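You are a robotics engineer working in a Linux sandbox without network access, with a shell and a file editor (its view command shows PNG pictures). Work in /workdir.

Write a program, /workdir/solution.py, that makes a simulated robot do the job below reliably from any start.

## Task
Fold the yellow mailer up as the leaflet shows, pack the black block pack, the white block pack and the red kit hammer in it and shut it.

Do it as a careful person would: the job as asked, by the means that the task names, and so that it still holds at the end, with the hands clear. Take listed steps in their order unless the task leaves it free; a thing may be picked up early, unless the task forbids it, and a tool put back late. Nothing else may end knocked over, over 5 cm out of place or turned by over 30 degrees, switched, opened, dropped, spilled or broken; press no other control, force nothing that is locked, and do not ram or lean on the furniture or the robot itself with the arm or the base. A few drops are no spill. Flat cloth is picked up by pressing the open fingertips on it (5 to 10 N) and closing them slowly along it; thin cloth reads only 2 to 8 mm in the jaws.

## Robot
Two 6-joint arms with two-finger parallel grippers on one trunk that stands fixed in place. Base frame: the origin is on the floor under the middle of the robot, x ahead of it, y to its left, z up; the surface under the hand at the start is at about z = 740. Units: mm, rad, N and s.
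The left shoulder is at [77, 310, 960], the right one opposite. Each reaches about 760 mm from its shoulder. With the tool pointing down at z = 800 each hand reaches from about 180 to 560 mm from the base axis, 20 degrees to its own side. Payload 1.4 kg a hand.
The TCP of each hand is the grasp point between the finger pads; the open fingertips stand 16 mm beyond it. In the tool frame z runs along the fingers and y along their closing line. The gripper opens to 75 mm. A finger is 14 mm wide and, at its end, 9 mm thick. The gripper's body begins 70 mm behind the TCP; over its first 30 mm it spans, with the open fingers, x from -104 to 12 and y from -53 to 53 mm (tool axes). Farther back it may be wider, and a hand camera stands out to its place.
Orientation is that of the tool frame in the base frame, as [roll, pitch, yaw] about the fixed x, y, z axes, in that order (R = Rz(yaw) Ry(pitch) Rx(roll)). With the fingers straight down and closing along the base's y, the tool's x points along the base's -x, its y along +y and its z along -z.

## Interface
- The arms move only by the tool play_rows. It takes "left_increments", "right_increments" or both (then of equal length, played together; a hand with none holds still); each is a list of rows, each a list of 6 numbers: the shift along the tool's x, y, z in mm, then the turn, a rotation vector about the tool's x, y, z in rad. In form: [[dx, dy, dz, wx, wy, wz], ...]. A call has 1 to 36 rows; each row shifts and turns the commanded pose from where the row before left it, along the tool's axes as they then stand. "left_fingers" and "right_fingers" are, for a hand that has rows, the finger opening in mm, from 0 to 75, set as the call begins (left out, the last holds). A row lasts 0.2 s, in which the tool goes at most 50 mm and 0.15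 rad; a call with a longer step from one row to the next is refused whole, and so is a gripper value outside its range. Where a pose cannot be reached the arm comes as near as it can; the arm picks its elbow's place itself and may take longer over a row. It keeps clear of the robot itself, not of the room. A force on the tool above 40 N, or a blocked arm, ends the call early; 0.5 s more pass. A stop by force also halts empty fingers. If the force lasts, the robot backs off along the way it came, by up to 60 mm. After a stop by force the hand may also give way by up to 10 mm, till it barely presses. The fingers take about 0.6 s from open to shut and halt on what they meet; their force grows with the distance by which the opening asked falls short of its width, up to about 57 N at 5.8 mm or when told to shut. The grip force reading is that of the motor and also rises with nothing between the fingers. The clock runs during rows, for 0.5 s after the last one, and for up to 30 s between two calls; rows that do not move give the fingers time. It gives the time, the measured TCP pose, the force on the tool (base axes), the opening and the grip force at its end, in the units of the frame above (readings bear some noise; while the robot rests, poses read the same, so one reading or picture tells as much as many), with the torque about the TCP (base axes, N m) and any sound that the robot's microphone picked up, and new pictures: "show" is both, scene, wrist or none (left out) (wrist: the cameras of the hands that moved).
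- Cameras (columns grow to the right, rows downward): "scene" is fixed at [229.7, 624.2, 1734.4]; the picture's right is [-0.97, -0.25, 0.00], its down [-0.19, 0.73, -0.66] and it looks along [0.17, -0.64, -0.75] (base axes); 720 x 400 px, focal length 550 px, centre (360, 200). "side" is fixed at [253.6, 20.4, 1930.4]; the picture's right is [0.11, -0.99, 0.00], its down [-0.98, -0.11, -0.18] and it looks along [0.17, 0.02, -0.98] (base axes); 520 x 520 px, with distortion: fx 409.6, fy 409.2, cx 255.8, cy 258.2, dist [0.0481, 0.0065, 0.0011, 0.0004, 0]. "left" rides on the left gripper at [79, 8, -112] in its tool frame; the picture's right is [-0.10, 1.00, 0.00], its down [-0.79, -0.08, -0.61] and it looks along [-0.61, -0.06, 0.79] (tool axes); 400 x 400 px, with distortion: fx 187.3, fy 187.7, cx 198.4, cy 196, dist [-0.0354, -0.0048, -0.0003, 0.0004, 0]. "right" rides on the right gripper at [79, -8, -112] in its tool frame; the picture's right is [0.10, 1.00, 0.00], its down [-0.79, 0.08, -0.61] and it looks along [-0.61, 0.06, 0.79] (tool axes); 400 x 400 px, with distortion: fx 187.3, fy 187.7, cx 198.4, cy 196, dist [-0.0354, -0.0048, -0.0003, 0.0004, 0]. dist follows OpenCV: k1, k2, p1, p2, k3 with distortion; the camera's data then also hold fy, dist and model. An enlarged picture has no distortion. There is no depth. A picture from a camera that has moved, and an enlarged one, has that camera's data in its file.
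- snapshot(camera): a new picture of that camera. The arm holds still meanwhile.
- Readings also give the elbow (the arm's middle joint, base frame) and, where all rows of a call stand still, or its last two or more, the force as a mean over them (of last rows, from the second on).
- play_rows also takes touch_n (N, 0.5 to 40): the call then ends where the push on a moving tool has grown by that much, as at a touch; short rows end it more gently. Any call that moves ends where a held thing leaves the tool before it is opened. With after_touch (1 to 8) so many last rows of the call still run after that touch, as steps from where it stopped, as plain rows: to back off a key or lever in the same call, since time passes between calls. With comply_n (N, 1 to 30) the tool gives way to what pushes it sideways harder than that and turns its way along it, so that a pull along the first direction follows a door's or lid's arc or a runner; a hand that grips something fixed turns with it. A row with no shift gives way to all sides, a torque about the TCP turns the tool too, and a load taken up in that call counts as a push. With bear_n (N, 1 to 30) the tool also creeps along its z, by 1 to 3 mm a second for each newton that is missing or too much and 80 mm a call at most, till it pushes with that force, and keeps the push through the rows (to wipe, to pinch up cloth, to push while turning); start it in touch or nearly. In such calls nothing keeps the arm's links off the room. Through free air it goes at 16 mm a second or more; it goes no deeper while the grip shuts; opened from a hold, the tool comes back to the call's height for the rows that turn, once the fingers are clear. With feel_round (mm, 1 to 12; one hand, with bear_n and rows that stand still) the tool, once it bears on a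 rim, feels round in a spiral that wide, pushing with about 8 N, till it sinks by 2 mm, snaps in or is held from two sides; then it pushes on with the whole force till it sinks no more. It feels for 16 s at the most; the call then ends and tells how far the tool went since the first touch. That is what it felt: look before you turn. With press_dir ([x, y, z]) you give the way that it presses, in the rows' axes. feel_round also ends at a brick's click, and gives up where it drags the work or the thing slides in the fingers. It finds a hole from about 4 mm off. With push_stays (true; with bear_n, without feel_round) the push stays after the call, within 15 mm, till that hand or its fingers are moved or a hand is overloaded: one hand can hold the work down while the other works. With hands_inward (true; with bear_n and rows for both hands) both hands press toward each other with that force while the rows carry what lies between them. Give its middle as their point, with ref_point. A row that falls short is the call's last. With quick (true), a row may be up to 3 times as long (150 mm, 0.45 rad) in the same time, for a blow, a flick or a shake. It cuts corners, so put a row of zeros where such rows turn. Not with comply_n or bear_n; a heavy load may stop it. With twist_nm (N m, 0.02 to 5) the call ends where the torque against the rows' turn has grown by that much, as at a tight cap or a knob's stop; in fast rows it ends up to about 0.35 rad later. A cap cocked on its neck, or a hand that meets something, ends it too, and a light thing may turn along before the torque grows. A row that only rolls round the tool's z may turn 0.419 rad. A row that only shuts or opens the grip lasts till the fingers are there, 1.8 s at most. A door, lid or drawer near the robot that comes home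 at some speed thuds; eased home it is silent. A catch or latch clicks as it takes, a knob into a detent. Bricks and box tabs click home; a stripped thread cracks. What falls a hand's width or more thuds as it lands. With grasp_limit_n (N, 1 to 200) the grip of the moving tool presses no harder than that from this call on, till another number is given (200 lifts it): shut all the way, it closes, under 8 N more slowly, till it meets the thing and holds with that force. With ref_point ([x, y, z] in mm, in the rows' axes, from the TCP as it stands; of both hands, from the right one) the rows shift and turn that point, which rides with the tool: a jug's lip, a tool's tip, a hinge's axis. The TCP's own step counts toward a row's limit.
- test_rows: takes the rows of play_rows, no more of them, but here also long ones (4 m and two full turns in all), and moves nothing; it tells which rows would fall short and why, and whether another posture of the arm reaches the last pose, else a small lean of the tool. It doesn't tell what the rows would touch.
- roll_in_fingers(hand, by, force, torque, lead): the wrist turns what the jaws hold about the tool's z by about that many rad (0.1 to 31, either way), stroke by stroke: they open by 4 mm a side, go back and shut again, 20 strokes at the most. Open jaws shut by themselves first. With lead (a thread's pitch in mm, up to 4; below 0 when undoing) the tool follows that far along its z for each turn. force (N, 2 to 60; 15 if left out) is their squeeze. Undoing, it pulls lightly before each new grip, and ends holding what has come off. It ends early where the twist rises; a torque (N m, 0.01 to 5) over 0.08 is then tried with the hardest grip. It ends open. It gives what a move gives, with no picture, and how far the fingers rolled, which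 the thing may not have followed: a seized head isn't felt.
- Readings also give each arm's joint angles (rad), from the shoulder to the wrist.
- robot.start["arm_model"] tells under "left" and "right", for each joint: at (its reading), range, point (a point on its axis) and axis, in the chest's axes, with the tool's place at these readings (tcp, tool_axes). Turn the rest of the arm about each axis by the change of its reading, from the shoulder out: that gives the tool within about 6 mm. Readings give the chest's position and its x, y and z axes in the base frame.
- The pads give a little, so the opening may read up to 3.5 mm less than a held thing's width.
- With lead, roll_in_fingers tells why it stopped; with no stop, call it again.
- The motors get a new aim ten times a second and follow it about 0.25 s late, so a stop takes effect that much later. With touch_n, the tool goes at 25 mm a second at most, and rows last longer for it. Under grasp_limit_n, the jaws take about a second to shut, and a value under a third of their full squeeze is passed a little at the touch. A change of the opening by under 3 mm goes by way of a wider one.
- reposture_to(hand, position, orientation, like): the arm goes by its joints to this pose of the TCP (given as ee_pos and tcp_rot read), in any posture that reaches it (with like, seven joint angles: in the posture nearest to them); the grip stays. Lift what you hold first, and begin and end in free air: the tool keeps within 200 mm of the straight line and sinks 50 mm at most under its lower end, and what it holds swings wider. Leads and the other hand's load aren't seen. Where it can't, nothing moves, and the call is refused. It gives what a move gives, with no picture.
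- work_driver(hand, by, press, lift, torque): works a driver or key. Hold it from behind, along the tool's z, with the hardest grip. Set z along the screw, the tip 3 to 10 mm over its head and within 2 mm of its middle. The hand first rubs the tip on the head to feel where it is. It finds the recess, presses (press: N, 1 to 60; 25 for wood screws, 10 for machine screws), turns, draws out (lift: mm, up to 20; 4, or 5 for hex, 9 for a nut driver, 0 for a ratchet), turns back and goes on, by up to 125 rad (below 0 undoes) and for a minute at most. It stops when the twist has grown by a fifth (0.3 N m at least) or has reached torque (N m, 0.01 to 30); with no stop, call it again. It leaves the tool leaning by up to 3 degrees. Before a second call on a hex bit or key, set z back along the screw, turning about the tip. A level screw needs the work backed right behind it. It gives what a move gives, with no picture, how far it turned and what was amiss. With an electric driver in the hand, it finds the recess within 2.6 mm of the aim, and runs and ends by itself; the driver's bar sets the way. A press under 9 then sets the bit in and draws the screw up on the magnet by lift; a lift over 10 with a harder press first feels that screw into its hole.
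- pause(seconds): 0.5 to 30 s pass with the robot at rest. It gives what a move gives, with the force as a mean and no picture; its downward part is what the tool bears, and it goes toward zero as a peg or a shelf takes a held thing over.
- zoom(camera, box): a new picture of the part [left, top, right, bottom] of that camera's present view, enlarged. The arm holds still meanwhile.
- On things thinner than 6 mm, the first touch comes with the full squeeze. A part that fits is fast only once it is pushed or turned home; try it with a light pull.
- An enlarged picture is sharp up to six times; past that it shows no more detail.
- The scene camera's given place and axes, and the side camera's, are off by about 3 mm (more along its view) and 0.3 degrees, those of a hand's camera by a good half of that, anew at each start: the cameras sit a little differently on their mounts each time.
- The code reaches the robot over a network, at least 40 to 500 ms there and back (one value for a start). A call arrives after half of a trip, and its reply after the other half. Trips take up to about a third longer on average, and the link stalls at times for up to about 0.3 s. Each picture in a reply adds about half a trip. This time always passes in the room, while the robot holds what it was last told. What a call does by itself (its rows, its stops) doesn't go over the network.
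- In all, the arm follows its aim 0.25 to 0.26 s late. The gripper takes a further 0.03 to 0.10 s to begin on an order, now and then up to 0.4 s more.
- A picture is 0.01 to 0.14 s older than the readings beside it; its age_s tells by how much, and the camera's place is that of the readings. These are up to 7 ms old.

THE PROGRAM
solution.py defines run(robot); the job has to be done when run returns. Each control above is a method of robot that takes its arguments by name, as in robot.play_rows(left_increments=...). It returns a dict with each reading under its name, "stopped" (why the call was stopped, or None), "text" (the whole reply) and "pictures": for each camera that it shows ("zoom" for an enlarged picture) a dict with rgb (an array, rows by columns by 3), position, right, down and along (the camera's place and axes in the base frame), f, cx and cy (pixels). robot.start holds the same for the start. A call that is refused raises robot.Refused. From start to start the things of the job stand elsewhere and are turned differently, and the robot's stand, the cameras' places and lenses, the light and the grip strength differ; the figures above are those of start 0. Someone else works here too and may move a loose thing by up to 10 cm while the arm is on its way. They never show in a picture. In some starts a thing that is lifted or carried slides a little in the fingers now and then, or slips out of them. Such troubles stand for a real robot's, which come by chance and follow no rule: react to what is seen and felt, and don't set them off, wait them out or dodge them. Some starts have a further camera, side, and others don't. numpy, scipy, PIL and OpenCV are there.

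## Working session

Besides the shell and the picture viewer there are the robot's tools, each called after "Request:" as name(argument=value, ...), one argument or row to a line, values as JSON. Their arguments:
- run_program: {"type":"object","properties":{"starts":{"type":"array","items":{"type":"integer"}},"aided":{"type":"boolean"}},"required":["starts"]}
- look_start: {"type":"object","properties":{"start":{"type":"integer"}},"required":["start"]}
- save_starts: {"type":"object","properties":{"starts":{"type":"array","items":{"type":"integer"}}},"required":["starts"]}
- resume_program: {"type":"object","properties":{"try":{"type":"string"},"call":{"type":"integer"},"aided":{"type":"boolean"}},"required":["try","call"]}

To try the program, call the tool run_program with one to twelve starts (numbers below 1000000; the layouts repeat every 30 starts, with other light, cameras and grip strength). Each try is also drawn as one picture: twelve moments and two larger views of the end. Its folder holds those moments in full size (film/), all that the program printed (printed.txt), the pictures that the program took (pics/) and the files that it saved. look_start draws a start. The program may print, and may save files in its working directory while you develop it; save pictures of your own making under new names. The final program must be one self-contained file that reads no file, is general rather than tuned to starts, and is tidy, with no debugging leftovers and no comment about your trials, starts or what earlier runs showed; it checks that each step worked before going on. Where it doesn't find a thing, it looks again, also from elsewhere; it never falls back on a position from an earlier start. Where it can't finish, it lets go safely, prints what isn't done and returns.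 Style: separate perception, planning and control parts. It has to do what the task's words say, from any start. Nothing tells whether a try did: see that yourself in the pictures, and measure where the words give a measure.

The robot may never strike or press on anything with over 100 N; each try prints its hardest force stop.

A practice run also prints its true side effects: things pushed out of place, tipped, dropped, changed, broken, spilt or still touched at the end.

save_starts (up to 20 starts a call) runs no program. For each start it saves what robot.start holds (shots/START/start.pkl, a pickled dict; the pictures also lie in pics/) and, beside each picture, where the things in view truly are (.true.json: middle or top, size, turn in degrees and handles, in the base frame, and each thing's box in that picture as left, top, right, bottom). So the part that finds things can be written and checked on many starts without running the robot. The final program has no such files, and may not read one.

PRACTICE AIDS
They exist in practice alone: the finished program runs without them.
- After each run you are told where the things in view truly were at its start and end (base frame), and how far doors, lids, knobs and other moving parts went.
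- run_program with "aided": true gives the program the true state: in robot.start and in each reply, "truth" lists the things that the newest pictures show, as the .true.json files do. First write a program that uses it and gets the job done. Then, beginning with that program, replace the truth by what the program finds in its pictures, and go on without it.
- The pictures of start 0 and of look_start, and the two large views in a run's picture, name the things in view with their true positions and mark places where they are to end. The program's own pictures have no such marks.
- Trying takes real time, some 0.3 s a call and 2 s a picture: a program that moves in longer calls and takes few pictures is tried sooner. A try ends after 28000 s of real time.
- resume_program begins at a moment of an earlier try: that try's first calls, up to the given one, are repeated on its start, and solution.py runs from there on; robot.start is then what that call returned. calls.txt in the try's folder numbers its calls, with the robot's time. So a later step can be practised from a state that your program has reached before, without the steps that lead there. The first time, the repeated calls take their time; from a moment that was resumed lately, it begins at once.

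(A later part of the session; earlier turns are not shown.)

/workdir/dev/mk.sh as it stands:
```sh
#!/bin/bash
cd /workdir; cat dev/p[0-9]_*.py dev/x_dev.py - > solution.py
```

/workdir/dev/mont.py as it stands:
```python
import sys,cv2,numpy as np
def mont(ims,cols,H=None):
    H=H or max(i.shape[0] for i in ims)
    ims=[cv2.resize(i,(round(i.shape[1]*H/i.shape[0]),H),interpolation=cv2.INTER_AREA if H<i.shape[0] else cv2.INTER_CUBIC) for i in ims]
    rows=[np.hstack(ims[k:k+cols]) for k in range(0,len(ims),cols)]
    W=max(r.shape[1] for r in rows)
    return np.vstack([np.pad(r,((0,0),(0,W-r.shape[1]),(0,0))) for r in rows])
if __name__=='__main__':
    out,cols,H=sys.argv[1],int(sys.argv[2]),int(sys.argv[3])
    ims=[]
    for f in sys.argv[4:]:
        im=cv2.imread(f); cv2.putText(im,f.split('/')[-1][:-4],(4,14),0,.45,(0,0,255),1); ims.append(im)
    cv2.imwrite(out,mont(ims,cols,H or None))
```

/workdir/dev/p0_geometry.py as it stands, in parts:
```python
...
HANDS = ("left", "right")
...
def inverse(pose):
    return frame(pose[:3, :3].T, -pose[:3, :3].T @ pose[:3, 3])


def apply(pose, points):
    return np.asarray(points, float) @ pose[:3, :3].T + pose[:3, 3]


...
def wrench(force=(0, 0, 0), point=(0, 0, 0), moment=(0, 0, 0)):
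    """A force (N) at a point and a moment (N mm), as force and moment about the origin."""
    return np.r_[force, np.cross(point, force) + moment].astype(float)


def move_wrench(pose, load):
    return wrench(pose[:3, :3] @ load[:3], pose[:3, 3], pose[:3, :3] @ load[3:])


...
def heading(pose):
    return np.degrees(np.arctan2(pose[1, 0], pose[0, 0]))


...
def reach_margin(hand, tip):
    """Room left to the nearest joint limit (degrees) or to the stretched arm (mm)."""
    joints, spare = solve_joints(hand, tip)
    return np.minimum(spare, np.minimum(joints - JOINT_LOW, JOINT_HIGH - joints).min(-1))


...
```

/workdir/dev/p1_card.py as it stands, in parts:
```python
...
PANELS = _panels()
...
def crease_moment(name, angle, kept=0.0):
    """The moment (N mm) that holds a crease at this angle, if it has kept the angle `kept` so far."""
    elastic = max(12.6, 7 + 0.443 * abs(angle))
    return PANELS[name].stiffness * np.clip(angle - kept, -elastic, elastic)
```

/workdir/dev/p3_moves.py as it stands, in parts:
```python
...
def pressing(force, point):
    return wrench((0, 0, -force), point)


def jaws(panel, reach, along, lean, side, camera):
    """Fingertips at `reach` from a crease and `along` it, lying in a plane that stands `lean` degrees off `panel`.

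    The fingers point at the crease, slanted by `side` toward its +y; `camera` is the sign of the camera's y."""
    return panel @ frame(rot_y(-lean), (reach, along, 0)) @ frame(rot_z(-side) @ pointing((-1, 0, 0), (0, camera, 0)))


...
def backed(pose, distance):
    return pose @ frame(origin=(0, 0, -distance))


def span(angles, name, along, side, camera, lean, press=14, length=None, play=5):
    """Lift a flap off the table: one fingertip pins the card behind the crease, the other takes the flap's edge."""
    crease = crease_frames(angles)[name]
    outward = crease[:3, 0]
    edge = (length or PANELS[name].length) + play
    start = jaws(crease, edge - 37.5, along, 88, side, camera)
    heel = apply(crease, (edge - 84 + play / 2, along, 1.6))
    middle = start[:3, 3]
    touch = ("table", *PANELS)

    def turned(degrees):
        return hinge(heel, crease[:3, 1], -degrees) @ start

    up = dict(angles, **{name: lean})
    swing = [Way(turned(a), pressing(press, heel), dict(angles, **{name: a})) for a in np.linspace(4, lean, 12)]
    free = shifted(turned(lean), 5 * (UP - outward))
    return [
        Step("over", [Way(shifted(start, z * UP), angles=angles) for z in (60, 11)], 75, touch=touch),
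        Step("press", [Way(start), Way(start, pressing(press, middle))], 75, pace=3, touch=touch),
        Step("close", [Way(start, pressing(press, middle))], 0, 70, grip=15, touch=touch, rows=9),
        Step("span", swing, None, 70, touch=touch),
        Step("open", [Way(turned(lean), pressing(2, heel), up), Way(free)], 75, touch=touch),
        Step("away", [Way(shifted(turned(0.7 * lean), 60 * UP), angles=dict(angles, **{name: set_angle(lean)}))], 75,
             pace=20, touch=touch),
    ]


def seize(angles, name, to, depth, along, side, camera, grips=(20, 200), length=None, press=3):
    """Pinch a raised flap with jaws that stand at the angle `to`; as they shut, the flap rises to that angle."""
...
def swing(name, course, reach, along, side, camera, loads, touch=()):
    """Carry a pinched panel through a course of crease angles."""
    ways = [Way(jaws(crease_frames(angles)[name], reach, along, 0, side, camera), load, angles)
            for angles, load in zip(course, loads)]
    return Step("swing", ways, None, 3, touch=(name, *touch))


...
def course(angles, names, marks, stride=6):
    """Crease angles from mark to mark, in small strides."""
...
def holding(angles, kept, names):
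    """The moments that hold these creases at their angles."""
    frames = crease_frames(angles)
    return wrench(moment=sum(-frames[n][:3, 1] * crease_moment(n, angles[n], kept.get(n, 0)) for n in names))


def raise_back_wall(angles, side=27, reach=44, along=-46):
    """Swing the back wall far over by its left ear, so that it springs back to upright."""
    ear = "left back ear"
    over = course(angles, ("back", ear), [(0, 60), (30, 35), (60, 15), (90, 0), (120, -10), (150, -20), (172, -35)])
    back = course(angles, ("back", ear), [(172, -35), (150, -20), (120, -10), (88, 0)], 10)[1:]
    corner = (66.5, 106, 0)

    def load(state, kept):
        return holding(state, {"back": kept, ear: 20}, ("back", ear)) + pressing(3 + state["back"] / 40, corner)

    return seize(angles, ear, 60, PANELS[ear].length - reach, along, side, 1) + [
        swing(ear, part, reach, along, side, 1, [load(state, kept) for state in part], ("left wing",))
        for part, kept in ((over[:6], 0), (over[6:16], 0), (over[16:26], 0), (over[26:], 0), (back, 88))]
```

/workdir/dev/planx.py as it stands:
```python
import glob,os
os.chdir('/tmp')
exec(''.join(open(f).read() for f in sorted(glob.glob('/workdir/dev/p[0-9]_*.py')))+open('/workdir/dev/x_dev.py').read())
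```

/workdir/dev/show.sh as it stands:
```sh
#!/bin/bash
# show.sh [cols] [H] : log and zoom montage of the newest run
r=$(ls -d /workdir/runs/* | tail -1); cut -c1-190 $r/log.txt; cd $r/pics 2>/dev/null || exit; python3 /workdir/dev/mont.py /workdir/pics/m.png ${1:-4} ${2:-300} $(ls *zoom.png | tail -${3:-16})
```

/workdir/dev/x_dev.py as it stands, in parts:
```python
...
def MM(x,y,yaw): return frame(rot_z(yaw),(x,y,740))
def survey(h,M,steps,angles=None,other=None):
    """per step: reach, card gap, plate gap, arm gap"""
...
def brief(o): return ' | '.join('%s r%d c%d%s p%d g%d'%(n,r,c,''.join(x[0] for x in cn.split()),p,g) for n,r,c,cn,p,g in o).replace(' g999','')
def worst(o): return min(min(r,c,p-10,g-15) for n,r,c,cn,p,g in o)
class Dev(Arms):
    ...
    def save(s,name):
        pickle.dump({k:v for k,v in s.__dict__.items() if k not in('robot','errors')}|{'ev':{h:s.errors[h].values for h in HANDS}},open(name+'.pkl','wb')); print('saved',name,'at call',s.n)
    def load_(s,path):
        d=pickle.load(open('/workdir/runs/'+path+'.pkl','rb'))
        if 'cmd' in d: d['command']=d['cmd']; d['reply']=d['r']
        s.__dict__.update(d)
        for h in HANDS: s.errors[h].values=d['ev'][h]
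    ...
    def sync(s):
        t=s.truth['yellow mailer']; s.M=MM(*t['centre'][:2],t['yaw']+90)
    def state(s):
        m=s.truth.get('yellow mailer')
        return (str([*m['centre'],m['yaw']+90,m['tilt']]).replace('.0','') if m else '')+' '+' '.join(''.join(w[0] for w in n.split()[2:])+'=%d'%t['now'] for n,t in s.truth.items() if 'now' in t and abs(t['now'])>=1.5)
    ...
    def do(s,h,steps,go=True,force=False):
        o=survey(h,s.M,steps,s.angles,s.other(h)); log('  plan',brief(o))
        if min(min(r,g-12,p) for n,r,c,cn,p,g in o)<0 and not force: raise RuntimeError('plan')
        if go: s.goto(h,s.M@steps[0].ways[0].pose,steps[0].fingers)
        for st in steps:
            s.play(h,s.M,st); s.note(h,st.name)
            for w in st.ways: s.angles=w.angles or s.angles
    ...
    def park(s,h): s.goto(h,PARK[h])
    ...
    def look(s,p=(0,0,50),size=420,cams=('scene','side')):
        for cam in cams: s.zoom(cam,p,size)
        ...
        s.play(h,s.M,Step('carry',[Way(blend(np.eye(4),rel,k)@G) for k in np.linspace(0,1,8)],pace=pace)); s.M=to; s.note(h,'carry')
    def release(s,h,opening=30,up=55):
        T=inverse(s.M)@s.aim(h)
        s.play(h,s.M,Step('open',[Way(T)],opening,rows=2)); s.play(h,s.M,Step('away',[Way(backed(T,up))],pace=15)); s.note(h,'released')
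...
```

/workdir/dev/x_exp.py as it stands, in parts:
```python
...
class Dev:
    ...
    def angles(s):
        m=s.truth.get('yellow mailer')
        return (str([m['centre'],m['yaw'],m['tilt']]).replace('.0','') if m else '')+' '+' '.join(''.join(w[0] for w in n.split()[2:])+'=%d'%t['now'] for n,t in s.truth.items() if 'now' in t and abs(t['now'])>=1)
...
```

```bash
cd /workdir; python3 - <<'E'
s=open('dev/p3_moves.py').read()
s=s.replace('''    start = jaws(crease, edge - 37.5, along, 88, side, camera)
    heel = apply(crease, (edge - 84 + play / 2, along, 1.6))''','''    opening = min(75, edge - 1)
    start = jaws(crease, edge - opening / 2, along, 88, side, camera)
    heel = apply(crease, (edge - opening - 9 + play / 2, along, 1.6))''')
s=s.replace("for z in (60, 11)], 75, touch=touch)","for z in (60, 11)], opening, touch=touch)").replace("pressing(press, middle))], 75, pace=3","pressing(press, middle))], opening, pace=3")
s=s.replace("def raise_back_wall(angles, side=27, reach=44, along=-46):","def raise_back_wall(angles, side=27, reach=44, along=-46, to=60):")
s=s.replace("[(0, 60), (30, 35), (60, 15)","[(0, to), (30, 35), (60, 15)").replace("seize(angles, ear, 60, PANELS[ear].length - reach, along, side, 1)","seize(angles, ear, to, PANELS[ear].length - reach, along, side, 1, grips=(200,))")
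open('dev/p3_moves.py','w').write(s)
E
cat > /tmp/t.py <<'E'
exec(open('/workdir/dev/planx.py').read())
e='left back ear'
for M in(MM(435,-262,27),MM(425,-240,28),MM(425,-240,18)):
 for side in(20,27,35):
  for to in(48,55):
    o=survey('left',M,raise_back_wall({e:46,'front':16},side,to=to)); print(side,to,[int(x[1]) for x in o],[int(x[2]) for x in o],int(min(x[4] for x in o)))
E
python3 /tmp/t.py
```

```text
20 48 [46, 41, 45, 45, 32, 31, 33, 31] [50, 35, 32, 26, -8, -7, 22, -8] 48
20 55 [25, 22, 21, 21, 32, 31, 33, 31] [52, 37, 38, 30, -8, -7, 22, -8] 48
27 48 [18, 15, 19, 19, 46, 41, 35, 41] [40, 25, 22, 19, 10, 10, 16, 10] 35
27 55 [0, -2, -2, -2, 46, 41, 35, 41] [45, 28, 27, 19, 10, 10, 16, 10] 35
35 48 [-20, -16, -13, -13, 55, 50, 38, 43] [27, 15, 10, 3, -5, -5, 1, -5] 23
35 55 [-38, -32, -32, -32, 55, 50, 38, 43] [30, 18, 14, 3, -5, -5, 1, -5] 23
20 48 [46, 48, 48, 48, 28, 27, 34, 27] [50, 35, 32, 26, -8, -7, 22, -8] 35
20 55 [46, 46, 45, 45, 28, 27, 34, 27] [52, 37, 38, 30, -8, -7, 22, -8] 35
27 48 [40, 39, 42, 42, 42, 37, 36, 37] [40, 25, 22, 19, 10, 10, 16, 10] 22
27 55 [22, 21, 21, 21, 42, 37, 36, 37] [45, 28, 27, 19, 10, 10, 16, 10] 22
35 48 [2, 7, 10, 10, 55, 46, 39, 45] [25, 12, 9, 3, -5, -5, 1, -5] 10
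35 55 [-14, -8, -8, -8, 55, 46, 39, 45] [30, 14, 13, 3, -5, -5, 1, -5] 10
20 48 [1, 0, 2, 2, 38, 33, 24, 30] [50, 35, 32, 26, -8, -7, 22, -8] 74
20 55 [-16, -17, -17, -17, 38, 33, 24, 30] [49, 34, 38, 29, -8, -7, 22, -8] 74
27 48 [-34, -30, -27, -27, 52, 37, 26, 32] [40, 27, 22, 19, 10, 10, 16, 10] 58
27 55 [-51, -45, -45, -45, 52, 37, 26, 32] [37, 22, 26, 19, 10, 10, 16, 10] 58
35 48 [-78, -66, -64, -64, 48, 43, 28, 34] [27, 16, 11, 3, -5, -5, 1, -5] 42
35 55 [-91, -78, -78, -78, 48, 43, 28, 34] [30, 18, 15, 3, -5, -5, 1, -5] 42
```

```bash
cd /workdir; dev/mk.sh <<'E'
def run(robot):
    d=Dev(robot); d.load_('036_start0/spanned'); d.sync(); e='left back ear'; d.angles[e]=46
    d.do('left',raise_back_wall(d.angles,to=48)); d.look(); d.save('back')
E
```

```text
(no output)
```

Request:
resume_program(
  try="036_start0",
  call=50,
  aided=true,
)

```text
start 0: the program ran to its end; ended at 155 s after 12 calls; force stops 0; side effects: kitbox left dust is still touched; kitbox left back ear is still touched; picture: runs/037_start0/film.png
truly, at the start (base frame, mm): yellow mailer middle [382.0, -214.0, 741.0], turned -98.0 degrees; black block pack middle [414.0, 159.0, 756.0], turned -121.0 degrees; yellow mailer inside top [386.0, -214.0, 743.0], turned -98.0 degrees; white block pack middle [490.0, 122.0, 756.0], turned -118.0 degrees; red kit hammer middle [605.0, 65.0, 756.0], turned -26.0 degrees; black two-by-six brick middle [374.0, 441.0, 746.0], turned -91.0 degrees; black two-by-six brick middle [324.0, 438.0, 746.0], turned 92.0 degrees; yellow two-by-two brick middle [423.0, 453.0, 746.0], turned 95.0 degrees; white base plate middle [380.0, 579.0, 742.0], turned -88.0 degrees; black two-by-four brick middle [426.0, 395.0,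 746.0], turned 86.0 degrees; yellow mailer front wall middle [282.0, -200.0, 741.0], turned to 0.0 degrees (shut 90.0, open 0.0); black two-by-four brick middle [374.0, 364.0, 746.0], turned 88.0 degrees; black two-by-four brick middle [324.0, 362.0, 746.0], turned -90.0 degrees; yellow mailer left front ear middle [302.0, -66.0, 741.0], turned to -0.0 degrees (shut 90.0, open 0.0); yellow mailer left outer wall middle [403.0, -71.0, 741.0], turned to 0.0 degrees (shut 90.0, open 0.0); black two-by-four brick middle [420.0, 329.0, 746.0], turned -88.0 degrees
truly, at the end (base frame, mm): yellow mailer middle [469.0, -269.0, 769.0], turned -56.0 degrees; black block pack middle [414.0, 159.0, 756.0], turned -121.0 degrees; yellow mailer inside top [472.0, -266.0, 771.0], turned -56.0 degrees; white block pack middle [490.0, 122.0, 756.0], turned -118.0 degrees; red kit hammer middle [605.0, 65.0, 756.0], turned -26.0 degrees; yellow mailer left back ear middle [449.0, -115.0, 778.0], turned to -4.8 degrees (shut 90.0, open 0.0); yellow mailer left lid wing middle [432.0, -118.0, 880.0], turned to 13.1 degrees (shut 90.0, open 0.0); yellow mailer left wall top middle [368.0, -119.0, 741.0], turned to 5.8 degrees (shut 90.0, open 0.0); yellow mailer left outer wall middle [390.0, -151.0, 746.0], turned to 3.9 degrees (shut 90.0, open 0.0); yellow mailer left inner wall middle [347.0, -87.0, 742.0], turned to 1.0 degrees (shut 90.0, open 0.0); yellow mailer back wall middle [521.0, -226.0, 804.0], turned to 89.8 degrees (shut 90.0, open 0.0); yellow mailer left front ear middle [311.0, -212.0, 753.0], turned to 1.2 degrees (shut 90.0, open 0.0); yellow mailer lid middle [505.0, -215.0, 902.0], turned to 6.6 degrees (shut 90.0, open 0.0); order board middle [526.0, 104.0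, 744.0], turned -116.0 degrees; yellow mailer right front ear middle [459.0, -433.0, 801.0], turned to 0.0 degrees (shut 90.0, open 0.0); yellow mailer tuck flap middle [486.0, -207.0, 997.0], turned to 0.0 degrees (shut 90.0, open 0.0)
truly, parts that move: yellow mailer front wall turns from 90 (shut) to 0 (open) degrees: 0 at the start, 0 to 41.6 on the way, 15.7 at the end; yellow mailer left front ear turns from 90 (shut) to 0 (open) degrees: -0 at the start, -0 to 1.2 on the way, 1.2 at the end; yellow mailer left outer wall turns from 90 (shut) to 0 (open) degrees: 0 at the start, 0 to 3.9 on the way, 3.9 at the end; yellow mailer right inner wall turns from 90 (shut) to 0 (open) degrees: 0 at the start, 0 to 0 on the way, 0 at the end; yellow mailer right wall top turns from 90 (shut) to 0 (open) degrees: 0 at the start, 0 to 0 on the way, 0 at the end; yellow mailer right outer wall turns from 90 (shut) to 0 (open) degrees: 0 at the start, 0 to 0 on the way, -0 at the end; yellow mailer right front ear turns from 90 (shut) to 0 (open) degrees: -0 at the start, -0 to -0 on the way, 0 at the end; yellow mailer right back ear turns from 90 (shut) to 0 (open) degrees: 0 at the start, 0 to 0 on the way, 0 at the end
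saved back at call 62
```

```bash
cd /workdir; dev/show.sh
```

```text
  plan over r18 c40t p229 g375 | down r15 c25lw p224 g367 | squeeze r19 c22t p221 g381 | swing r19 c19lw p151 g358 | swing r46 c10lw p136 g313 | swing r41 c10lw p60 g241 | swing r35 c16lw p3
  RESYNC [-0.3  1.1 -2.4  1.3 -0.1  0.2]
53 over l [120 142  56] err [-1  0  5] 0deg f [ 0.  -0.3 -0.7] w 30.2 | [434, -259, 741, 27, 0] lbe=47
54 down l [113 133  42] err [1 2 4] 0deg f [-0.4 -1.1 -1. ] w 30.2 | [434, -259, 741, 27, 0] lbe=47
55 squeeze l [114 137  35] err [1 1 1] 0deg f [-0.4 -0.4 -3.4] w 1.5 | [434, -260, 742, 27, 0] lbe=47
56 swing l [ 94 148  44] err [ 0  6 -3] 3deg f [ 0.2 -2.3 -5.6] w 1.6 | [436, -261, 741, 28, 0] lbe=33 bw=25 fw=15
57 swing l [ 65 151  47] err [-2  1  0] 1deg f [ 0.7 -0.8 -6.6] w 1.6 | [432, -268, 742, 24, 0] lbe=1 bw=87 fw=15
58 swing l [ 33 148  38] err [-1  1  1] 3deg f [ 1.  -0.5 -8.3] w 2.1 | [432, -273, 742, 23, 0] lbe=-14 bw=141 fw=15
59 swing l [ 29 136  45] err [ 4 -6 12] 5deg f [-0.7  1.6 -8.7] w 3.5 | [435, -282, 742, 24, 0] lbe=-29 llw=10 bw=148 l=3 fw=15
60 swing l [ 72 152  45] err [ 4  2 -3] 2deg f [-1.   0.9 -4.9] w 1.5 | [469, -269, 769, 34, 10] lbe=-4 llw=13 lwt=5 low=3 bw=89 l=6
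```

```bash
cd /workdir; sed -i 's|pressing(3 + state\["back"\] / 40, corner)|pressing(np.interp(state["back"], (0, 100, 172), (1.5, 2, 5.5)), corner)|' dev/p3_moves.py
cat > /tmp/t.py <<'E'
exec(open('/workdir/dev/planx.py').read())
e='left back ear'; M=MM(435,-262,27)
for reach in(24,32):
 for along in(-32,-40,-48):
  for side in(22,28):
    o=survey('left',M,raise_back_wall({e:46,'front':16},side,reach,along,to=48)); print(reach,along,side,int(min(x[1] for x in o)),['%d%s'%(x[2],x[3][-4:]) for x in o],int(min(x[4] for x in o)))
E
python3 /tmp/t.py; python3 dev/mont.py pics/m.png 3 330 runs/037_start0/film/0[6-9]* runs/037_start0/pics/*zoom.png
```

```text
24 -32 22 32 ['33wing', '16wing', '14able', '9wing', '-16able', '-16able', '7wing', '-16able'] 61
24 -32 28 10 ['21wing', '7wing', '5wing', '-2wing', '-11wing', '-11wing', '-3wing', '-11wing'] 51
24 -40 22 27 ['32wing', '16wing', '14able', '9wing', '-8able', '-8able', '7wing', '-9able'] 54
24 -40 28 5 ['21wing', '7wing', '5wing', '-2wing', '-11wing', '-11wing', '-3wing', '-11wing'] 44
24 -48 22 22 ['30wing', '15wing', '14able', '9wing', '0able', '0able', '7wing', '-1able'] 47
24 -48 28 0 ['21wing', '7wing', '5wing', '-2wing', '-11wing', '-11wing', '-3wing', '-11wing'] 37
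32 -32 22 33 ['39able', '23wing', '20able', '17able', '-16able', '-16able', '13uter', '-16able'] 59
32 -32 28 15 ['28wing', '13wing', '11able', '5wing', '-3wing', '-3wing', '4wing', '-3wing'] 49
32 -40 22 31 ['39wing', '23wing', '20able', '17able', '-8able', '-8able', '14uter', '-9able'] 52
32 -40 28 9 ['28wing', '13wing', '11able', '5wing', '-3wing', '-3wing', '4wing', '-3wing'] 42
32 -48 22 26 ['37wing', '22wing', '20able', '17able', '0able', '0able', '15wing', '-1able'] 45
32 -48 28 4 ['28wing', '13wing', '11able', '5wing', '-3wing', '-3wing', '4wing', '-3wing'] 34
```

View /workdir/pics/m.png

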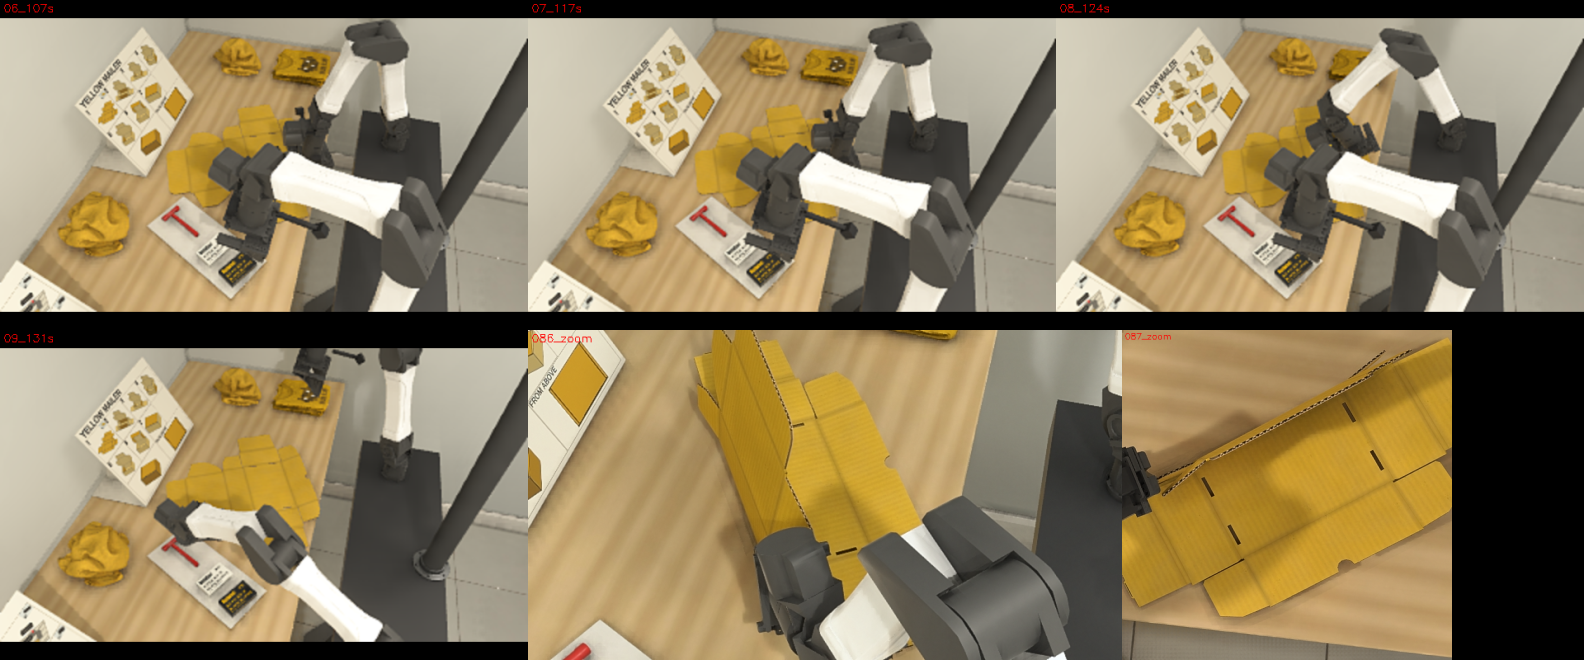

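```bash
cd /workdir; python3 - <<'E'
s=open('dev/p3_moves.py').read()
i=s.index("def raise_back_wall")
s=s[:i]+'''def raise_back_wall(angles, side=27, reach=42, along=-50, to=48, last=-62):
    """Swing the back wall far over by its left ear, so that it springs back to upright."""
    ear = "left back ear"
    marks = [(0, to), (30, 35), (60, 15), (90, 0), (115, -15), (135, 0.55 * last), (155, 0.85 * last), (172, last)]
    over = course(angles, ("back", ear), marks)
    back = course(angles, ("back", ear), marks[:3:-1] + [(88, 0)], 10)[1:]

    def load(state, kept):
        moment = crease_moment("back", state["back"], kept)
        press = np.interp(moment, (0, 270, 400, 490), (1, 2, 6, 9))
        return holding(state, {"back": kept}, ("back",)) + wrench((-0.2 * press, 0, -press), (66.5, 106, 0))

    return seize(angles, ear, to, PANELS[ear].length - reach, along, side, 1, grips=(200,)) + [
        swing(ear, part, reach, along, side, 1, [load(state, kept) for state in part], ("left wing",)[:0])
        for part, kept in ((over[:11], 0), (over[11:16], 0), (over[16:21], 0), (over[21:25], 0), (over[25:29], 0), (over[29:], 0), (back, 88))]
'''
open('dev/p3_moves.py','w').write(s)
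E
cat > /tmp/t.py <<'E'
exec(open('/workdir/dev/planx.py').read())
e='left back ear'; M=MM(435,-262,27)
for reach,along,side,last in((42,-50,22,-62),(42,-50,26,-62),(36,-50,22,-62),(36,-54,20,-62),(36,-54,20,-72),(30,-54,20,-62)):
    st=raise_back_wall({e:46,'front':16},side,reach,along,last=last)
    o=survey('left',M,st); print(reach,along,side,last,[int(x[1]) for x in o],' '.join('%d%s'%(x[2],x[3][-4:]) for x in o),int(min(x[4] for x in o)))
    print('    ',[(int(s.ways[-1].angles['back']),np.round(move_wrench(inverse(backed(s.ways[-1].pose,8)),s.ways[-1].load)[3:]).astype(int).tolist()) for s in st[3:-1]])
E
python3 /tmp/t.py
```

```text
42 -50 22 -62 [34, 30, 34, 34, 37, 37, 49, 35, 30, 32] 45wing 30wing 28able 14wing 1able 1able 15wing 27wing 36uter 0able 92
     [(60, [-106, 24, 190]), (90, [-75, 100, 238]), (115, [32, 216, 228]), (135, [138, 231, 175]), (155, [187, 130, 111]), (172, [189, -17, 81])]
42 -50 26 -62 [18, 15, 19, 19, 45, 45, 54, 37, 31, 34] 40able 25wing 22able 6wing 6wing 6wing 7wing 20wing 34wing 6wing 90
     [(60, [-119, 24, 183]), (90, [-91, 100, 232]), (115, [17, 215, 228]), (135, [125, 229, 182]), (155, [179, 127, 122]), (172, [183, -21, 92])]
36 -50 22 -62 [31, 27, 31, 31, 38, 38, 50, 36, 30, 32] 40wing 25wing 23able 8wing 1able 1able 9wing 22wing 31uter 0able 92
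     [(60, [-103, 14, 191]), (90, [-77, 88, 237]), (115, [19, 196, 222]), (135, [116, 212, 167]), (155, [163, 120, 102]), (172, [166, -14, 72])]
36 -54 20 -62 [37, 32, 35, 35, 34, 35, 47, 35, 30, 32] 40wing 26wing 26able 10wing 0able 0able 11wing 23wing 30wing 0able 90
     [(60, [-97, 14, 197]), (90, [-68, 88, 238]), (115, [30, 194, 213]), (135, [127, 202, 149]), (155, [172, 98, 81]), (172, [174, -43, 51])]
36 -54 20 -72 [37, 32, 35, 35, 34, 35, 48, 34, 28, 29] 40wing 26wing 26able 10wing 0able 0able 11wing 23wing 31back 0able 96
     [(60, [-97, 14, 197]), (90, [-68, 88, 238]), (115, [30, 194, 213]), (131, [105, 219, 155]), (150, [142, 137, 81]), (172, [114, -45, 34])]
30 -54 20 -62 [34, 28, 32, 32, 35, 36, 48, 36, 30, 32] 35wing 20wing 22able 4wing 0able 0able 5wing 17wing 25wing 0able 90
     [(60, [-94, 4, 198]), (90, [-70, 76, 238]), (115, [17, 174, 209]), (135, [105, 183, 141]), (155, [148, 88, 72]), (172, [150, -40, 43])]
```

```bash
cd /workdir; dev/mk.sh <<'E'
def run(robot):
    d=Dev(robot); d.load_('036_start0/spanned'); d.sync(); e='left back ear'; d.angles[e]=46
    d.do('left',raise_back_wall(d.angles,25,40,-52,last=-66)); d.release('left'); d.look(); d.save('back')
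E
```

```text
(no output)
```

Request:
resume_program(
  try="036_start0",
  call=50,
  aided=true,
)

```text
start 0: the program ran to its end; ended at 161 s after 15 calls; force stops 0; side effects: none; picture: runs/038_start0/film.png
truly, at the start (base frame, mm): yellow mailer middle [382.0, -214.0, 741.0], turned -98.0 degrees; black block pack middle [414.0, 159.0, 756.0], turned -121.0 degrees; yellow mailer inside top [386.0, -214.0, 743.0], turned -98.0 degrees; white block pack middle [490.0, 122.0, 756.0], turned -118.0 degrees; red kit hammer middle [605.0, 65.0, 756.0], turned -26.0 degrees; black two-by-six brick middle [374.0, 441.0, 746.0], turned -91.0 degrees; black two-by-six brick middle [324.0, 438.0, 746.0], turned 92.0 degrees; yellow two-by-two brick middle [423.0, 453.0, 746.0], turned 95.0 degrees; white base plate middle [380.0, 579.0, 742.0], turned -88.0 degrees; black two-by-four brick middle [426.0, 395.0, 746.0], turned 86.0 degrees; yellow mailer front wall middle [282.0, -200.0, 741.0], turned to 0.0 degrees (shut 90.0, open 0.0); black two-by-four brick middle [374.0, 364.0, 746.0], turned 88.0 degrees; black two-by-four brick middle [324.0, 362.0, 746.0], turned -90.0 degrees; yellow mailer left front ear middle [302.0, -66.0, 741.0], turned to -0.0 degrees (shut 90.0, open 0.0); yellow mailer left outer wall middle [403.0, -71.0, 741.0], turned to 0.0 degrees (shut 90.0, open 0.0); black two-by-four brick middle [420.0, 329.0, 746.0], turned -88.0 degrees
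truly, at the end (base frame, mm): yellow mailer middle [466.0, -267.0, 741.0], turned -50.0 degrees; black block pack middle [414.0, 159.0, 756.0], turned -121.0 degrees; yellow mailer inside top [469.0, -264.0, 743.0], turned -50.0 degrees; white block pack middle [490.0, 122.0, 756.0], turned -118.0 degrees; red kit hammer middle [605.0, 65.0, 756.0], turned -26.0 degrees; yellow mailer left back ear middle [444.0, -112.0, 773.0], turned to -16.4 degrees (shut 90.0, open 0.0); yellow mailer left lid wing middle [457.0, -114.0, 876.0], turned to 4.4 degrees (shut 90.0, open 0.0); yellow mailer left inner wall middle [325.0, -97.0, 743.0], turned to 0.8 degrees (shut 90.0, open 0.0); yellow mailer left wall top middle [350.0, -126.0, 742.0], turned to 0.7 degrees (shut 90.0, open 0.0); yellow mailer left outer wall middle [374.0, -156.0, 742.0], turned to 0.3 degrees (shut 90.0, open 0.0); order board middle [526.0, 104.0, 744.0], turned -116.0 degrees; yellow mailer lid middle [538.0, -208.0, 875.0], turned to 0.6 degrees (shut 90.0, open 0.0); yellow mailer back wall middle [523.0, -220.0, 776.0], turned to 78.7 degrees (shut 90.0, open 0.0); yellow mailer left front ear middle [304.0, -226.0, 751.0], turned to 0.9 degrees (shut 90.0, open 0.0); yellow mailer tuck flap middle [551.0, -196.0, 970.0], turned to 0.0 degrees (shut 90.0, open 0.0); yellow mailer right front ear middle [476.0, -434.0, 750.0], turned to -0.6 degrees (shut 90.0, open 0.0)
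truly, parts that move: yellow mailer front wall turns from 90 (shut) to 0 (open) degrees: 0 at the start, 0 to 16 on the way, 15 at the end; yellow mailer left front ear turns from 90 (shut) to 0 (open) degrees: -0 at the start, -0 to 1.3 on the way, 0.9 at the end; yellow mailer left outer wall turns from 90 (shut) to 0 (open) degrees: 0 at the start, 0 to 4.2 on the way, 0.3 at the end; yellow mailer right front ear turns from 90 (shut) to 0 (open) degrees: 0 at the start, -0.6 to 0 on the way, -0.6 at the end; yellow mailer right wall top turns from 90 (shut) to 0 (open) degrees: 0 at the start, 0 to 0 on the way, 0 at the end; yellow mailer right outer wall turns from 90 (shut) to 0 (open) degrees: -0 at the start, -0 to -0 on the way, -0 at the end; yellow mailer right inner wall turns from 90 (shut) to 0 (open) degrees: 0 at the start, 0 to 0 on the way, 0 at the end; yellow mailer left back ear turns from 90 (shut) to 0 (open) degrees: 47.3 at the start, -61.3 to 47.3 on the way, -16.4 at the end
saved back at call 65
```

```bash
cd /workdir; dev/show.sh
```

```text
  plan over r20 c40lw p230 g378 | down r17 c25lw p226 g371 | squeeze r20 c22t p223 g385 | swing r20 c6lw p139 g341 | swing r44 c6lw p145 g312 | swing r44 c6lw p143 g288 | swing r52 c7lw p130
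52 over l [126 141  53] err [-1  1  4] 0deg f [-0.1 -0.6 -0.8] w 30.2 | [434, -259, 741, 27, 0] lbe=47
53 down l [120 130  38] err [1 2 3] 0deg f [-0.4 -1.3 -0.9] w 30.2 | [434, -259, 741, 27, 0] lbe=47
54 squeeze l [120 133  32] err [1 1 0] 0deg f [-0.4  0.1 -3.2] w 1.3 | [434, -261, 742, 27, 0] lbe=46
55 swing l [ 83 144  49] err [-1  0 -2] 2deg f [ 0.2  0.8 -1.2] w 1.2 | [431, -272, 742, 27, 1] lbe=11 bw=48
56 swing l [ 64 145  55] err [-2 -1  2] 1deg f [ 0.5 -0.6 -2.8] w 1.3 | [429, -274, 742, 26, 0] lbe=-3 bw=82 fw=15
57 swing l [ 48 143  55] err [-6 -2  2] 2deg f [ 0.5 -0.  -4.9] w 1.2 | [428, -276, 743, 24, 1] lbe=-16 bw=110 fw=15
58 swing l [ 37 137  55] err [-9 -1  0] 2deg f [ 0.4  0.3 -6.3] w 1.3 | [423, -277, 742, 21, 0] lbe=-30 bw=133 fw=15
59 swing l [ 33 127  61] err [ 0 -1  7] 2deg f [-0.8 -0.8 -9.6] w 1.4 | [423, -277, 742, 21, 0] lbe=-49 bw=142 fw=15
60 swing l [ 28 118  63] err [ 8 -4 19] 4deg f [ -2.   -1.1 -12.6] w 1.6 | [422, -277, 741, 20, 0] lbe=-61 bw=148 l=2 fw=15
61 swing l [ 72 146  56] err [4 0 3] 1deg f [-0.8 -0.5 -1.6] w 1.5 | [474, -272, 805, 35, 22] lbe=-5 llw=16 lwt=10 low=4 liw=7 bw=89 l=7
63 released l [ 67 198  73] err [-2  2 -3] 1deg f [0.1 0.6 0.8] w 29.8 | [466, -267, 741, 40, 0] lbe=-16 llw=4 bw=78
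```

```bash
cd /workdir
python3 - <<'E'
s=open('dev/p3_moves.py').read()
i=s.index("def raise_back_wall")
s=s[:i]+'''def raise_back_wall(angles, side=25, reach=40, along=-52, to=48, last=-50):
    """Swing the back wall far over by its left ear, so that it springs back to nearly upright."""
    ear = "left back ear"
    marks = [(0, to), (30, 35), (60, 15), (90, 0), (115, -15), (135, 0.7 * last), (154, last)]
    over = course(angles, ("back", ear), marks)
    back = course(angles, ("back", ear), marks[:3:-1] + [(82, -5)], 10)[1:]

    def load(state, kept):
        moment = crease_moment("back", state["back"], kept)
        press = np.interp(moment, (0, 270, 400, 440), (1, 2, 6, 9))
        return holding(state, {"back": kept}, ("back",)) + wrench((-0.2 * press, 0, -press), (66.5, 106, 0))

    return seize(angles, ear, to, PANELS[ear].length - reach, along, side, 1, grips=(200,)) + [
        swing(ear, part, reach, along, side, 1, [load(state, kept) for state in part])
        for part, kept in ((over[:16], 0), (over[16:25], 0), (over[25:], 0), (back, 78))]


def raise_front_wall(angles, along, side, camera, to=88, depth=24):
    """Swing the front wall far over, so that it springs back to nearly upright."""
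    over = course(angles, ("front",), [to, 154])
    back = course(angles, ("front",), [154, 82], 10)[1:]
    reach = PANELS["front"].length - depth

    def load(state, kept):
        press = np.interp(crease_moment("front", state["front"], kept), (0, 270, 440), (1, 4, 9))
        return holding(state, {"front": kept}, ("front",)) + pressing(press, (-66.5, -along, 0))

    grips = (20, 32, 200) if to - angles["front"] > 50 else (200,)
    return seize(angles, "front", to, depth, along, side, camera, grips) + [
        swing("front", part, reach, along, side, camera, [load(state, kept) for state in part])
        for part, kept in ((over[:7], 0), (over[7:], 0), (back, 78))]
'''
open('dev/p3_moves.py','w').write(s)
E
cat > /tmp/t.py <<'E'
exec(open('/workdir/dev/planx.py').read())
e='left back ear'
for M in (MM(435,-262,27),MM(400,-230,27),MM(420,-250,40),MM(420,-250,-15),MM(420,-250,-35)):
 for h in HANDS:
  res=[]
  for along in(-80,-40,0,40,80):
   for side in(-55,-40,-25,0,25,40,55):
    for cam in(1,-1):
      st=raise_front_wall({e:0,'front':16},along,side,cam)
      if min(reach_margin(h,M@np.array([w.pose for s in st for w in s.ways])))<-5: continue
      o=survey(h,M,st); res.append((int(worst(o)),along,side,cam,brief([min(o,key=lambda x:min(x[1],x[2],x[4]-10))])))
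  print(M[:2,3],int(heading(M)),h,sorted(res)[::-1][:3])
E
time python3 /tmp/t.py
```

```text
[ 435. -262.] 26 left [(0, -40, 40, -1, 'swing r0 c4f p152'), (-3, -80, 40, -1, 'squeeze r58 c-3lfe p42'), (-16, -40, 55, -1, 'down r55 c-16t p61')]
[ 435. -262.] 26 right [(-52, 80, 55, 1, 'swing r-1 c-52t p163')]
[ 400. -230.] 26 left [(4, 0, 40, -1, 'swing r10 c4f p135'), (0, -40, 40, -1, 'over r64 c22lfe p10'), (-2, -80, 25, -1, 'over r57 c8lfe p7')]
[ 400. -230.] 26 right [(-55, 80, 55, 1, 'swing r-2 c-55t p128')]
[ 420. -250.] 40 left [(-9, -40, 40, -1, 'over r31 c22lfe p0'), (-19, 40, 55, -1, 'squeeze r1 c-19lfe p83'), (-19, 0, 55, -1, 'squeeze r39 c-19lfe p57')]
[ 420. -250.] 40 right [(-19, 80, 55, -1, 'squeeze r24 c-19f p109'), (-19, 40, 55, -1, 'squeeze r21 c-19lfe p83'), (-35, 40, 40, 1, 'swing r-1 c-35b p138')]
[ 420. -250.] -14 left []
[ 420. -250.] -14 right [(-52, -80, -55, -1, 'swing r3 c-52t p150'), (-55, -40, -55, -1, 'swing r-1 c-55t p140')]
[ 420. -250.] -35 left []
[ 420. -250.] -35 right [(1, -80, -40, 1, 'swing r1 c3f p183'), (0, -40, -40, 1, 'swing r0 c2l p160'), (-3, 0, -40, 1, 'swing r-2 c-3l p137')]
real	1m0.648s
user	0m49.436s
sys	0m0.591s
```

```bash
cd /workdir; sed -i 's/\[to, 154\])/[to, 152])/; s/\[154, 82\]/[152, 82]/' dev/p3_moves.py; python3 - <<'E'
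s=open('dev/x_dev.py').read()
s=s.replace("def release(s,h,opening=30,up=55)","def release(s,h,opening=50,up=55)")
open('dev/x_dev.py','w').write(s)
E
dev/mk.sh <<'E'
def run(robot):
    d=Dev(robot); d.load_('036_start0/spanned'); d.sync(); e='left back ear'; d.angles[e]=46
    d.do('left',raise_front_wall(d.angles,-45,40,-1)); d.release('left'); d.sync(); d.angles['front']=78; d.save('front')
    d.do('left',raise_back_wall(d.angles)); d.release('left'); d.park('left'); d.look(); d.save('back')
E
```

```text
(no output)
```

Request:
resume_program(
  try="036_start0",
  call=50,
  aided=true,
)

```text
start 0: the program crashed; ended at 153 s after 12 calls; force stops 0; side effects: none; picture: runs/039_start0/film.png
truly, at the start (base frame, mm): yellow mailer middle [382.0, -214.0, 741.0], turned -98.0 degrees; black block pack middle [414.0, 159.0, 756.0], turned -121.0 degrees; yellow mailer inside top [386.0, -214.0, 743.0], turned -98.0 degrees; white block pack middle [490.0, 122.0, 756.0], turned -118.0 degrees; red kit hammer middle [605.0, 65.0, 756.0], turned -26.0 degrees; black two-by-six brick middle [374.0, 441.0, 746.0], turned -91.0 degrees; black two-by-six brick middle [324.0, 438.0, 746.0], turned 92.0 degrees; yellow two-by-two brick middle [423.0, 453.0, 746.0], turned 95.0 degrees; white base plate middle [380.0, 579.0, 742.0], turned -88.0 degrees; black two-by-four brick middle [426.0, 395.0, 746.0], turned 86.0 degrees; yellow mailer front wall middle [282.0, -200.0, 741.0], turned to 0.0 degrees (shut 90.0, open 0.0); black two-by-four brick middle [374.0, 364.0, 746.0], turned 88.0 degrees; black two-by-four brick middle [324.0, 362.0, 746.0], turned -90.0 degrees; yellow mailer left front ear middle [302.0, -66.0, 741.0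], turned to -0.0 degrees (shut 90.0, open 0.0); yellow mailer left outer wall middle [403.0, -71.0, 741.0], turned to 0.0 degrees (shut 90.0, open 0.0); black two-by-four brick middle [420.0, 329.0, 746.0], turned -88.0 degrees
truly, at the end (base frame, mm): yellow mailer middle [462.0, -249.0, 742.0], turned -64.0 degrees; black block pack middle [416.0, 160.0, 756.0], turned -119.0 degrees; yellow mailer inside top [465.0, -247.0, 743.0], turned -64.0 degrees; white block pack middle [493.0, 125.0, 756.0], turned -116.0 degrees; red kit hammer middle [608.0, 70.0, 756.0], turned -25.0 degrees; yellow mailer left front ear middle [312.0, -173.0, 749.0], turned to 0.0 degrees (shut 90.0, open 0.0); yellow mailer front wall middle [372.0, -294.0, 749.0], turned to 12.7 degrees (shut 90.0, open 0.0); yellow mailer left outer wall middle [398.0, -120.0, 742.0], turned to 0.1 degrees (shut 90.0, open 0.0); yellow mailer left wall top middle [380.0, -85.0, 742.0], turned to -0.1 degrees (shut 90.0, open 0.0); yellow mailer left inner wall middle [363.0, -51.0, 742.0], turned to -0.1 degrees (shut 90.0, open 0.0); yellow mailer left back ear middle [496.0, -92.0, 763.0], turned to 46.6 degrees (shut 90.0, open 0.0); yellow mailer right front ear middle [433.0, -415.0, 749.0], turned to 0.0 degrees (shut 90.0, open 0.0); yellow mailer back wall middle [553.0, -204.0, 742.0], turned to -0.0 degrees (shut 90.0, open 0.0); yellow mailer right outer wall middle [526.0, -378.0, 742.0], turned to -0.0 degrees (shut 90.0, open 0.0); yellow mailer right wall top middle [543.0, -413.0, 742.0], turned to 0.0 degrees (shut 90.0, open 0.0); yellow mailer right back ear middle [612.0, -325.0, 742.0], turned to 0.0 degrees (shut 90.0, open 0.0)
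truly, parts that move: yellow mailer front wall turns from 90 (shut) to 0 (open) degrees: 0 at the start, 0 to 25.4 on the way, 12.7 at the end; yellow mailer left front ear turns from 90 (shut) to 0 (open) degrees: -0 at the start, -0 to 0.1 on the way, 0 at the end; yellow mailer left outer wall turns from 90 (shut) to 0 (open) degrees: 0 at the start, 0 to 0.6 on the way, 0.1 at the end; yellow mailer right front ear turns from 90 (shut) to 0 (open) degrees: 0 at the start, 0 to 0 on the way, 0 at the end; yellow mailer right wall top turns from 90 (shut) to 0 (open) degrees: 0 at the start, 0 to 0 on the way, 0 at the end; yellow mailer right outer wall turns from 90 (shut) to 0 (open) degrees: -0 at the start, -0 to 0.3 on the way, -0 at the end; yellow mailer right inner wall turns from 90 (shut) to 0 (open) degrees: 0 at the start, 0 to 0 on the way, 0 at the end; yellow mailer left wall top turns from 90 (shut) to 0 (open) degrees: -0 at the start, -0.1 to -0 on the way, -0.1 at the end
saved front at call 62
Traceback (most recent call last):
  File "solution.py", line 701, in run
    d.do('left',raise_back_wall(d.angles)); d.release('left'); d.park('left'); d.look(); d.save('back')
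    ~~~~^^^^^^^^^^^^^^^^^^^^^^^^^^^^^^^^^^
  File "solution.py", line 662, in do
    if min(min(r,g-12,p) for n,r,c,cn,p,g in o)<0 and not force: raise RuntimeError('plan')
                                                                 ^^^^^^^^^^^^^^^^^^^^^^^^^^
RuntimeError: plan
```

```bash
cd /workdir; dev/show.sh
```

```text
  plan over r52 c17lfe p43 g118 | down r40 c16lfe p62 g112 | squeeze r39 c13lfe p58 g103 | squeeze r38 c13lfe p59 g103 | squeeze r38 c13lfe p72 g105 | swing r25 c15lfe p93 g117 | swing r5 c8
  RESYNC [ 0.1 -0.   0.9 -1.3 -0.2 -0.3]
53 over l [-106   57   18] err [-2 -1  4] 0deg f [ 0.2 -0.6 -1. ] w 75.0 | [434, -259, 741, 27, 0] fw=16 lbe=47
54 down l [-105   42    9] err [-2 -3 10] 1deg f [ 0.2 -1.6 -2.5] w 75.0 | [435, -260, 741, 27, 0] fw=16 lbe=47
55 squeeze l [-108   46   18] err [-1  1 -6] 1deg f [-0.1  1.1 -1.4] w 45.4 | [436, -256, 742, 26, 0] fw=23 lbe=47
56 squeeze l [-106   49   34] err [-15   4  -8] 3deg f [ 1.5  0.6 -1.6] w 11.2 | [449, -249, 741, 25, 0] fw=25 lbe=46
57 squeeze l [-69  63  23] err [ -1  18 -25] 5deg f [0.  0.2 0.5] w 0.0 | [459, -248, 742, 26, 0] fw=16 lbe=46
58 swing l [-54  72  12] err [-13  27 -29] 7deg f [ 0.9 -1.2 -3.4] w 0.0 | [459, -247, 742, 26, 0] fw=14 lbe=46
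59 swing l [-44  60  11] err [-19  15 -13] 7deg f [ 2.1 -1.4 -7.2] w 0.0 | [462, -249, 741, 26, 0] fw=12 lbe=46
60 swing l [-73  54  33] err [  0   9 -16] 3deg f [-0.   0.4  1. ] w 0.0 | [462, -249, 742, 26, 0] fw=12 lbe=46
62 released l [-77  81  86] err [ 1  1 -4] 1deg f [-0.1  0.5  0.9] w 50.4 | [462, -249, 742, 26, 0] fw=12 lbe=46
  plan over r-8 c40t p253 g435 | down r-10 c27t p247 g426 | squeeze r-7 c22t p248 g429 | swing r-7 c6lw p171 g360 | swing r48 c6lw p158 g303 | swing r34 c20lw p136 g272 | swing r41 c6lw p147
```

```bash
cd /workdir; grep -n -A28 "def squeeze_up" dev/x_exp.py; grep -l squeeze runs/*/log.txt | head; grep -h -B1 -A6 "sq" runs/029*/log.txt | head -30 | cut -c1-170
```

```text
130:def squeeze_up(d,h,H,L,y,cam,rest,grip=20,side=0):
131-    d.at[h]=np.zeros(3); xe=L*C(rest)+1; dep=L*S(rest)
132-    P=lambda z:tool(H,xe+4,y,z,0,cam,37.5,side)
133-    d.move(**{h:[P(90),P(14)],h+'_fingers':75},note='over')
134-    d.move(**{h:[P(5),(P(5),(0,0,-4))]},step=3,note='down')
135-    d.move(**{h:[(P(5),(0,0,-4))]*6,h+'_fingers':0},grasp_limit_n=grip,note='close')
136-    Q=lambda t:(tool(H,L*C(t)-dep/np.tan(np.radians(t))/2,y,2+L*S(t)-dep,0,cam,0,side),(0,0,-4))
137-    d.move(**{h:[Q(t) for t in np.linspace(rest+5,35,5)],h+'_fingers':0},grasp_limit_n=grip*1.6,note='rise')
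138-    d.move(**{h:[Q(t) for t in np.linspace(40,60,5)],h+'_fingers':0},grasp_limit_n=200,note='rise')
139-    d.move(**{h:[Q(t) for t in np.linspace(65,90,5)]},note='rise')
140-    return L-dep
141-def press_over(d,h,H,r,y,cam,th=125,side=0,end=176,f=4):
142-    d.at[h]=np.zeros(3)
143-    d.move(**{h:[(pinch(H,t,r,y,cam,side),(0,0,-f)) for t in np.linspace(95,th,7)]},note='turn')
144-    def P(t,lean,w,push=0):
145-        n=H[:3,:3]@(-S(t),0,C(t))
146-        return tool(H,r*C(t)+1.4*S(t),y,1.4+r*S(t)-1.4*C(t),lean,cam,w/2,side),push*n+(0,0,-2)
147-    for w in (12,22,32):
148-        d.move(**{h:[P(th,90-th,w,5)],h+'_fingers':w},note='open')
149-    d.move(**{h:[P(t,l,32,7) for t,l in zip(np.linspace(th,150,6),np.linspace(90-th,-10,6))]},note='push')
150-    d.move(**{h:[P(t,l,32,p) for t,l,p in zip(np.linspace(155,end,5),np.linspace(-8,0,5),np.linspace(9,16,5))]},note='flat')
151-    d.move(**{h:[P(t,0,32,p) for t,p in zip(np.linspace(end,130,7),np.linspace(10,0,7))]},note='back')
152-    d.move(**{h:[tool(H,-10,y,85,0,cam,16,side),tool(H,-10,y,130,0,cam,16,side)]},step=10,note='up')
runs/034_start0/log.txt
runs/036_start0/log.txt
runs/037_start0/log.txt
runs/038_start0/log.txt
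runs/039_start0/log.txt
```

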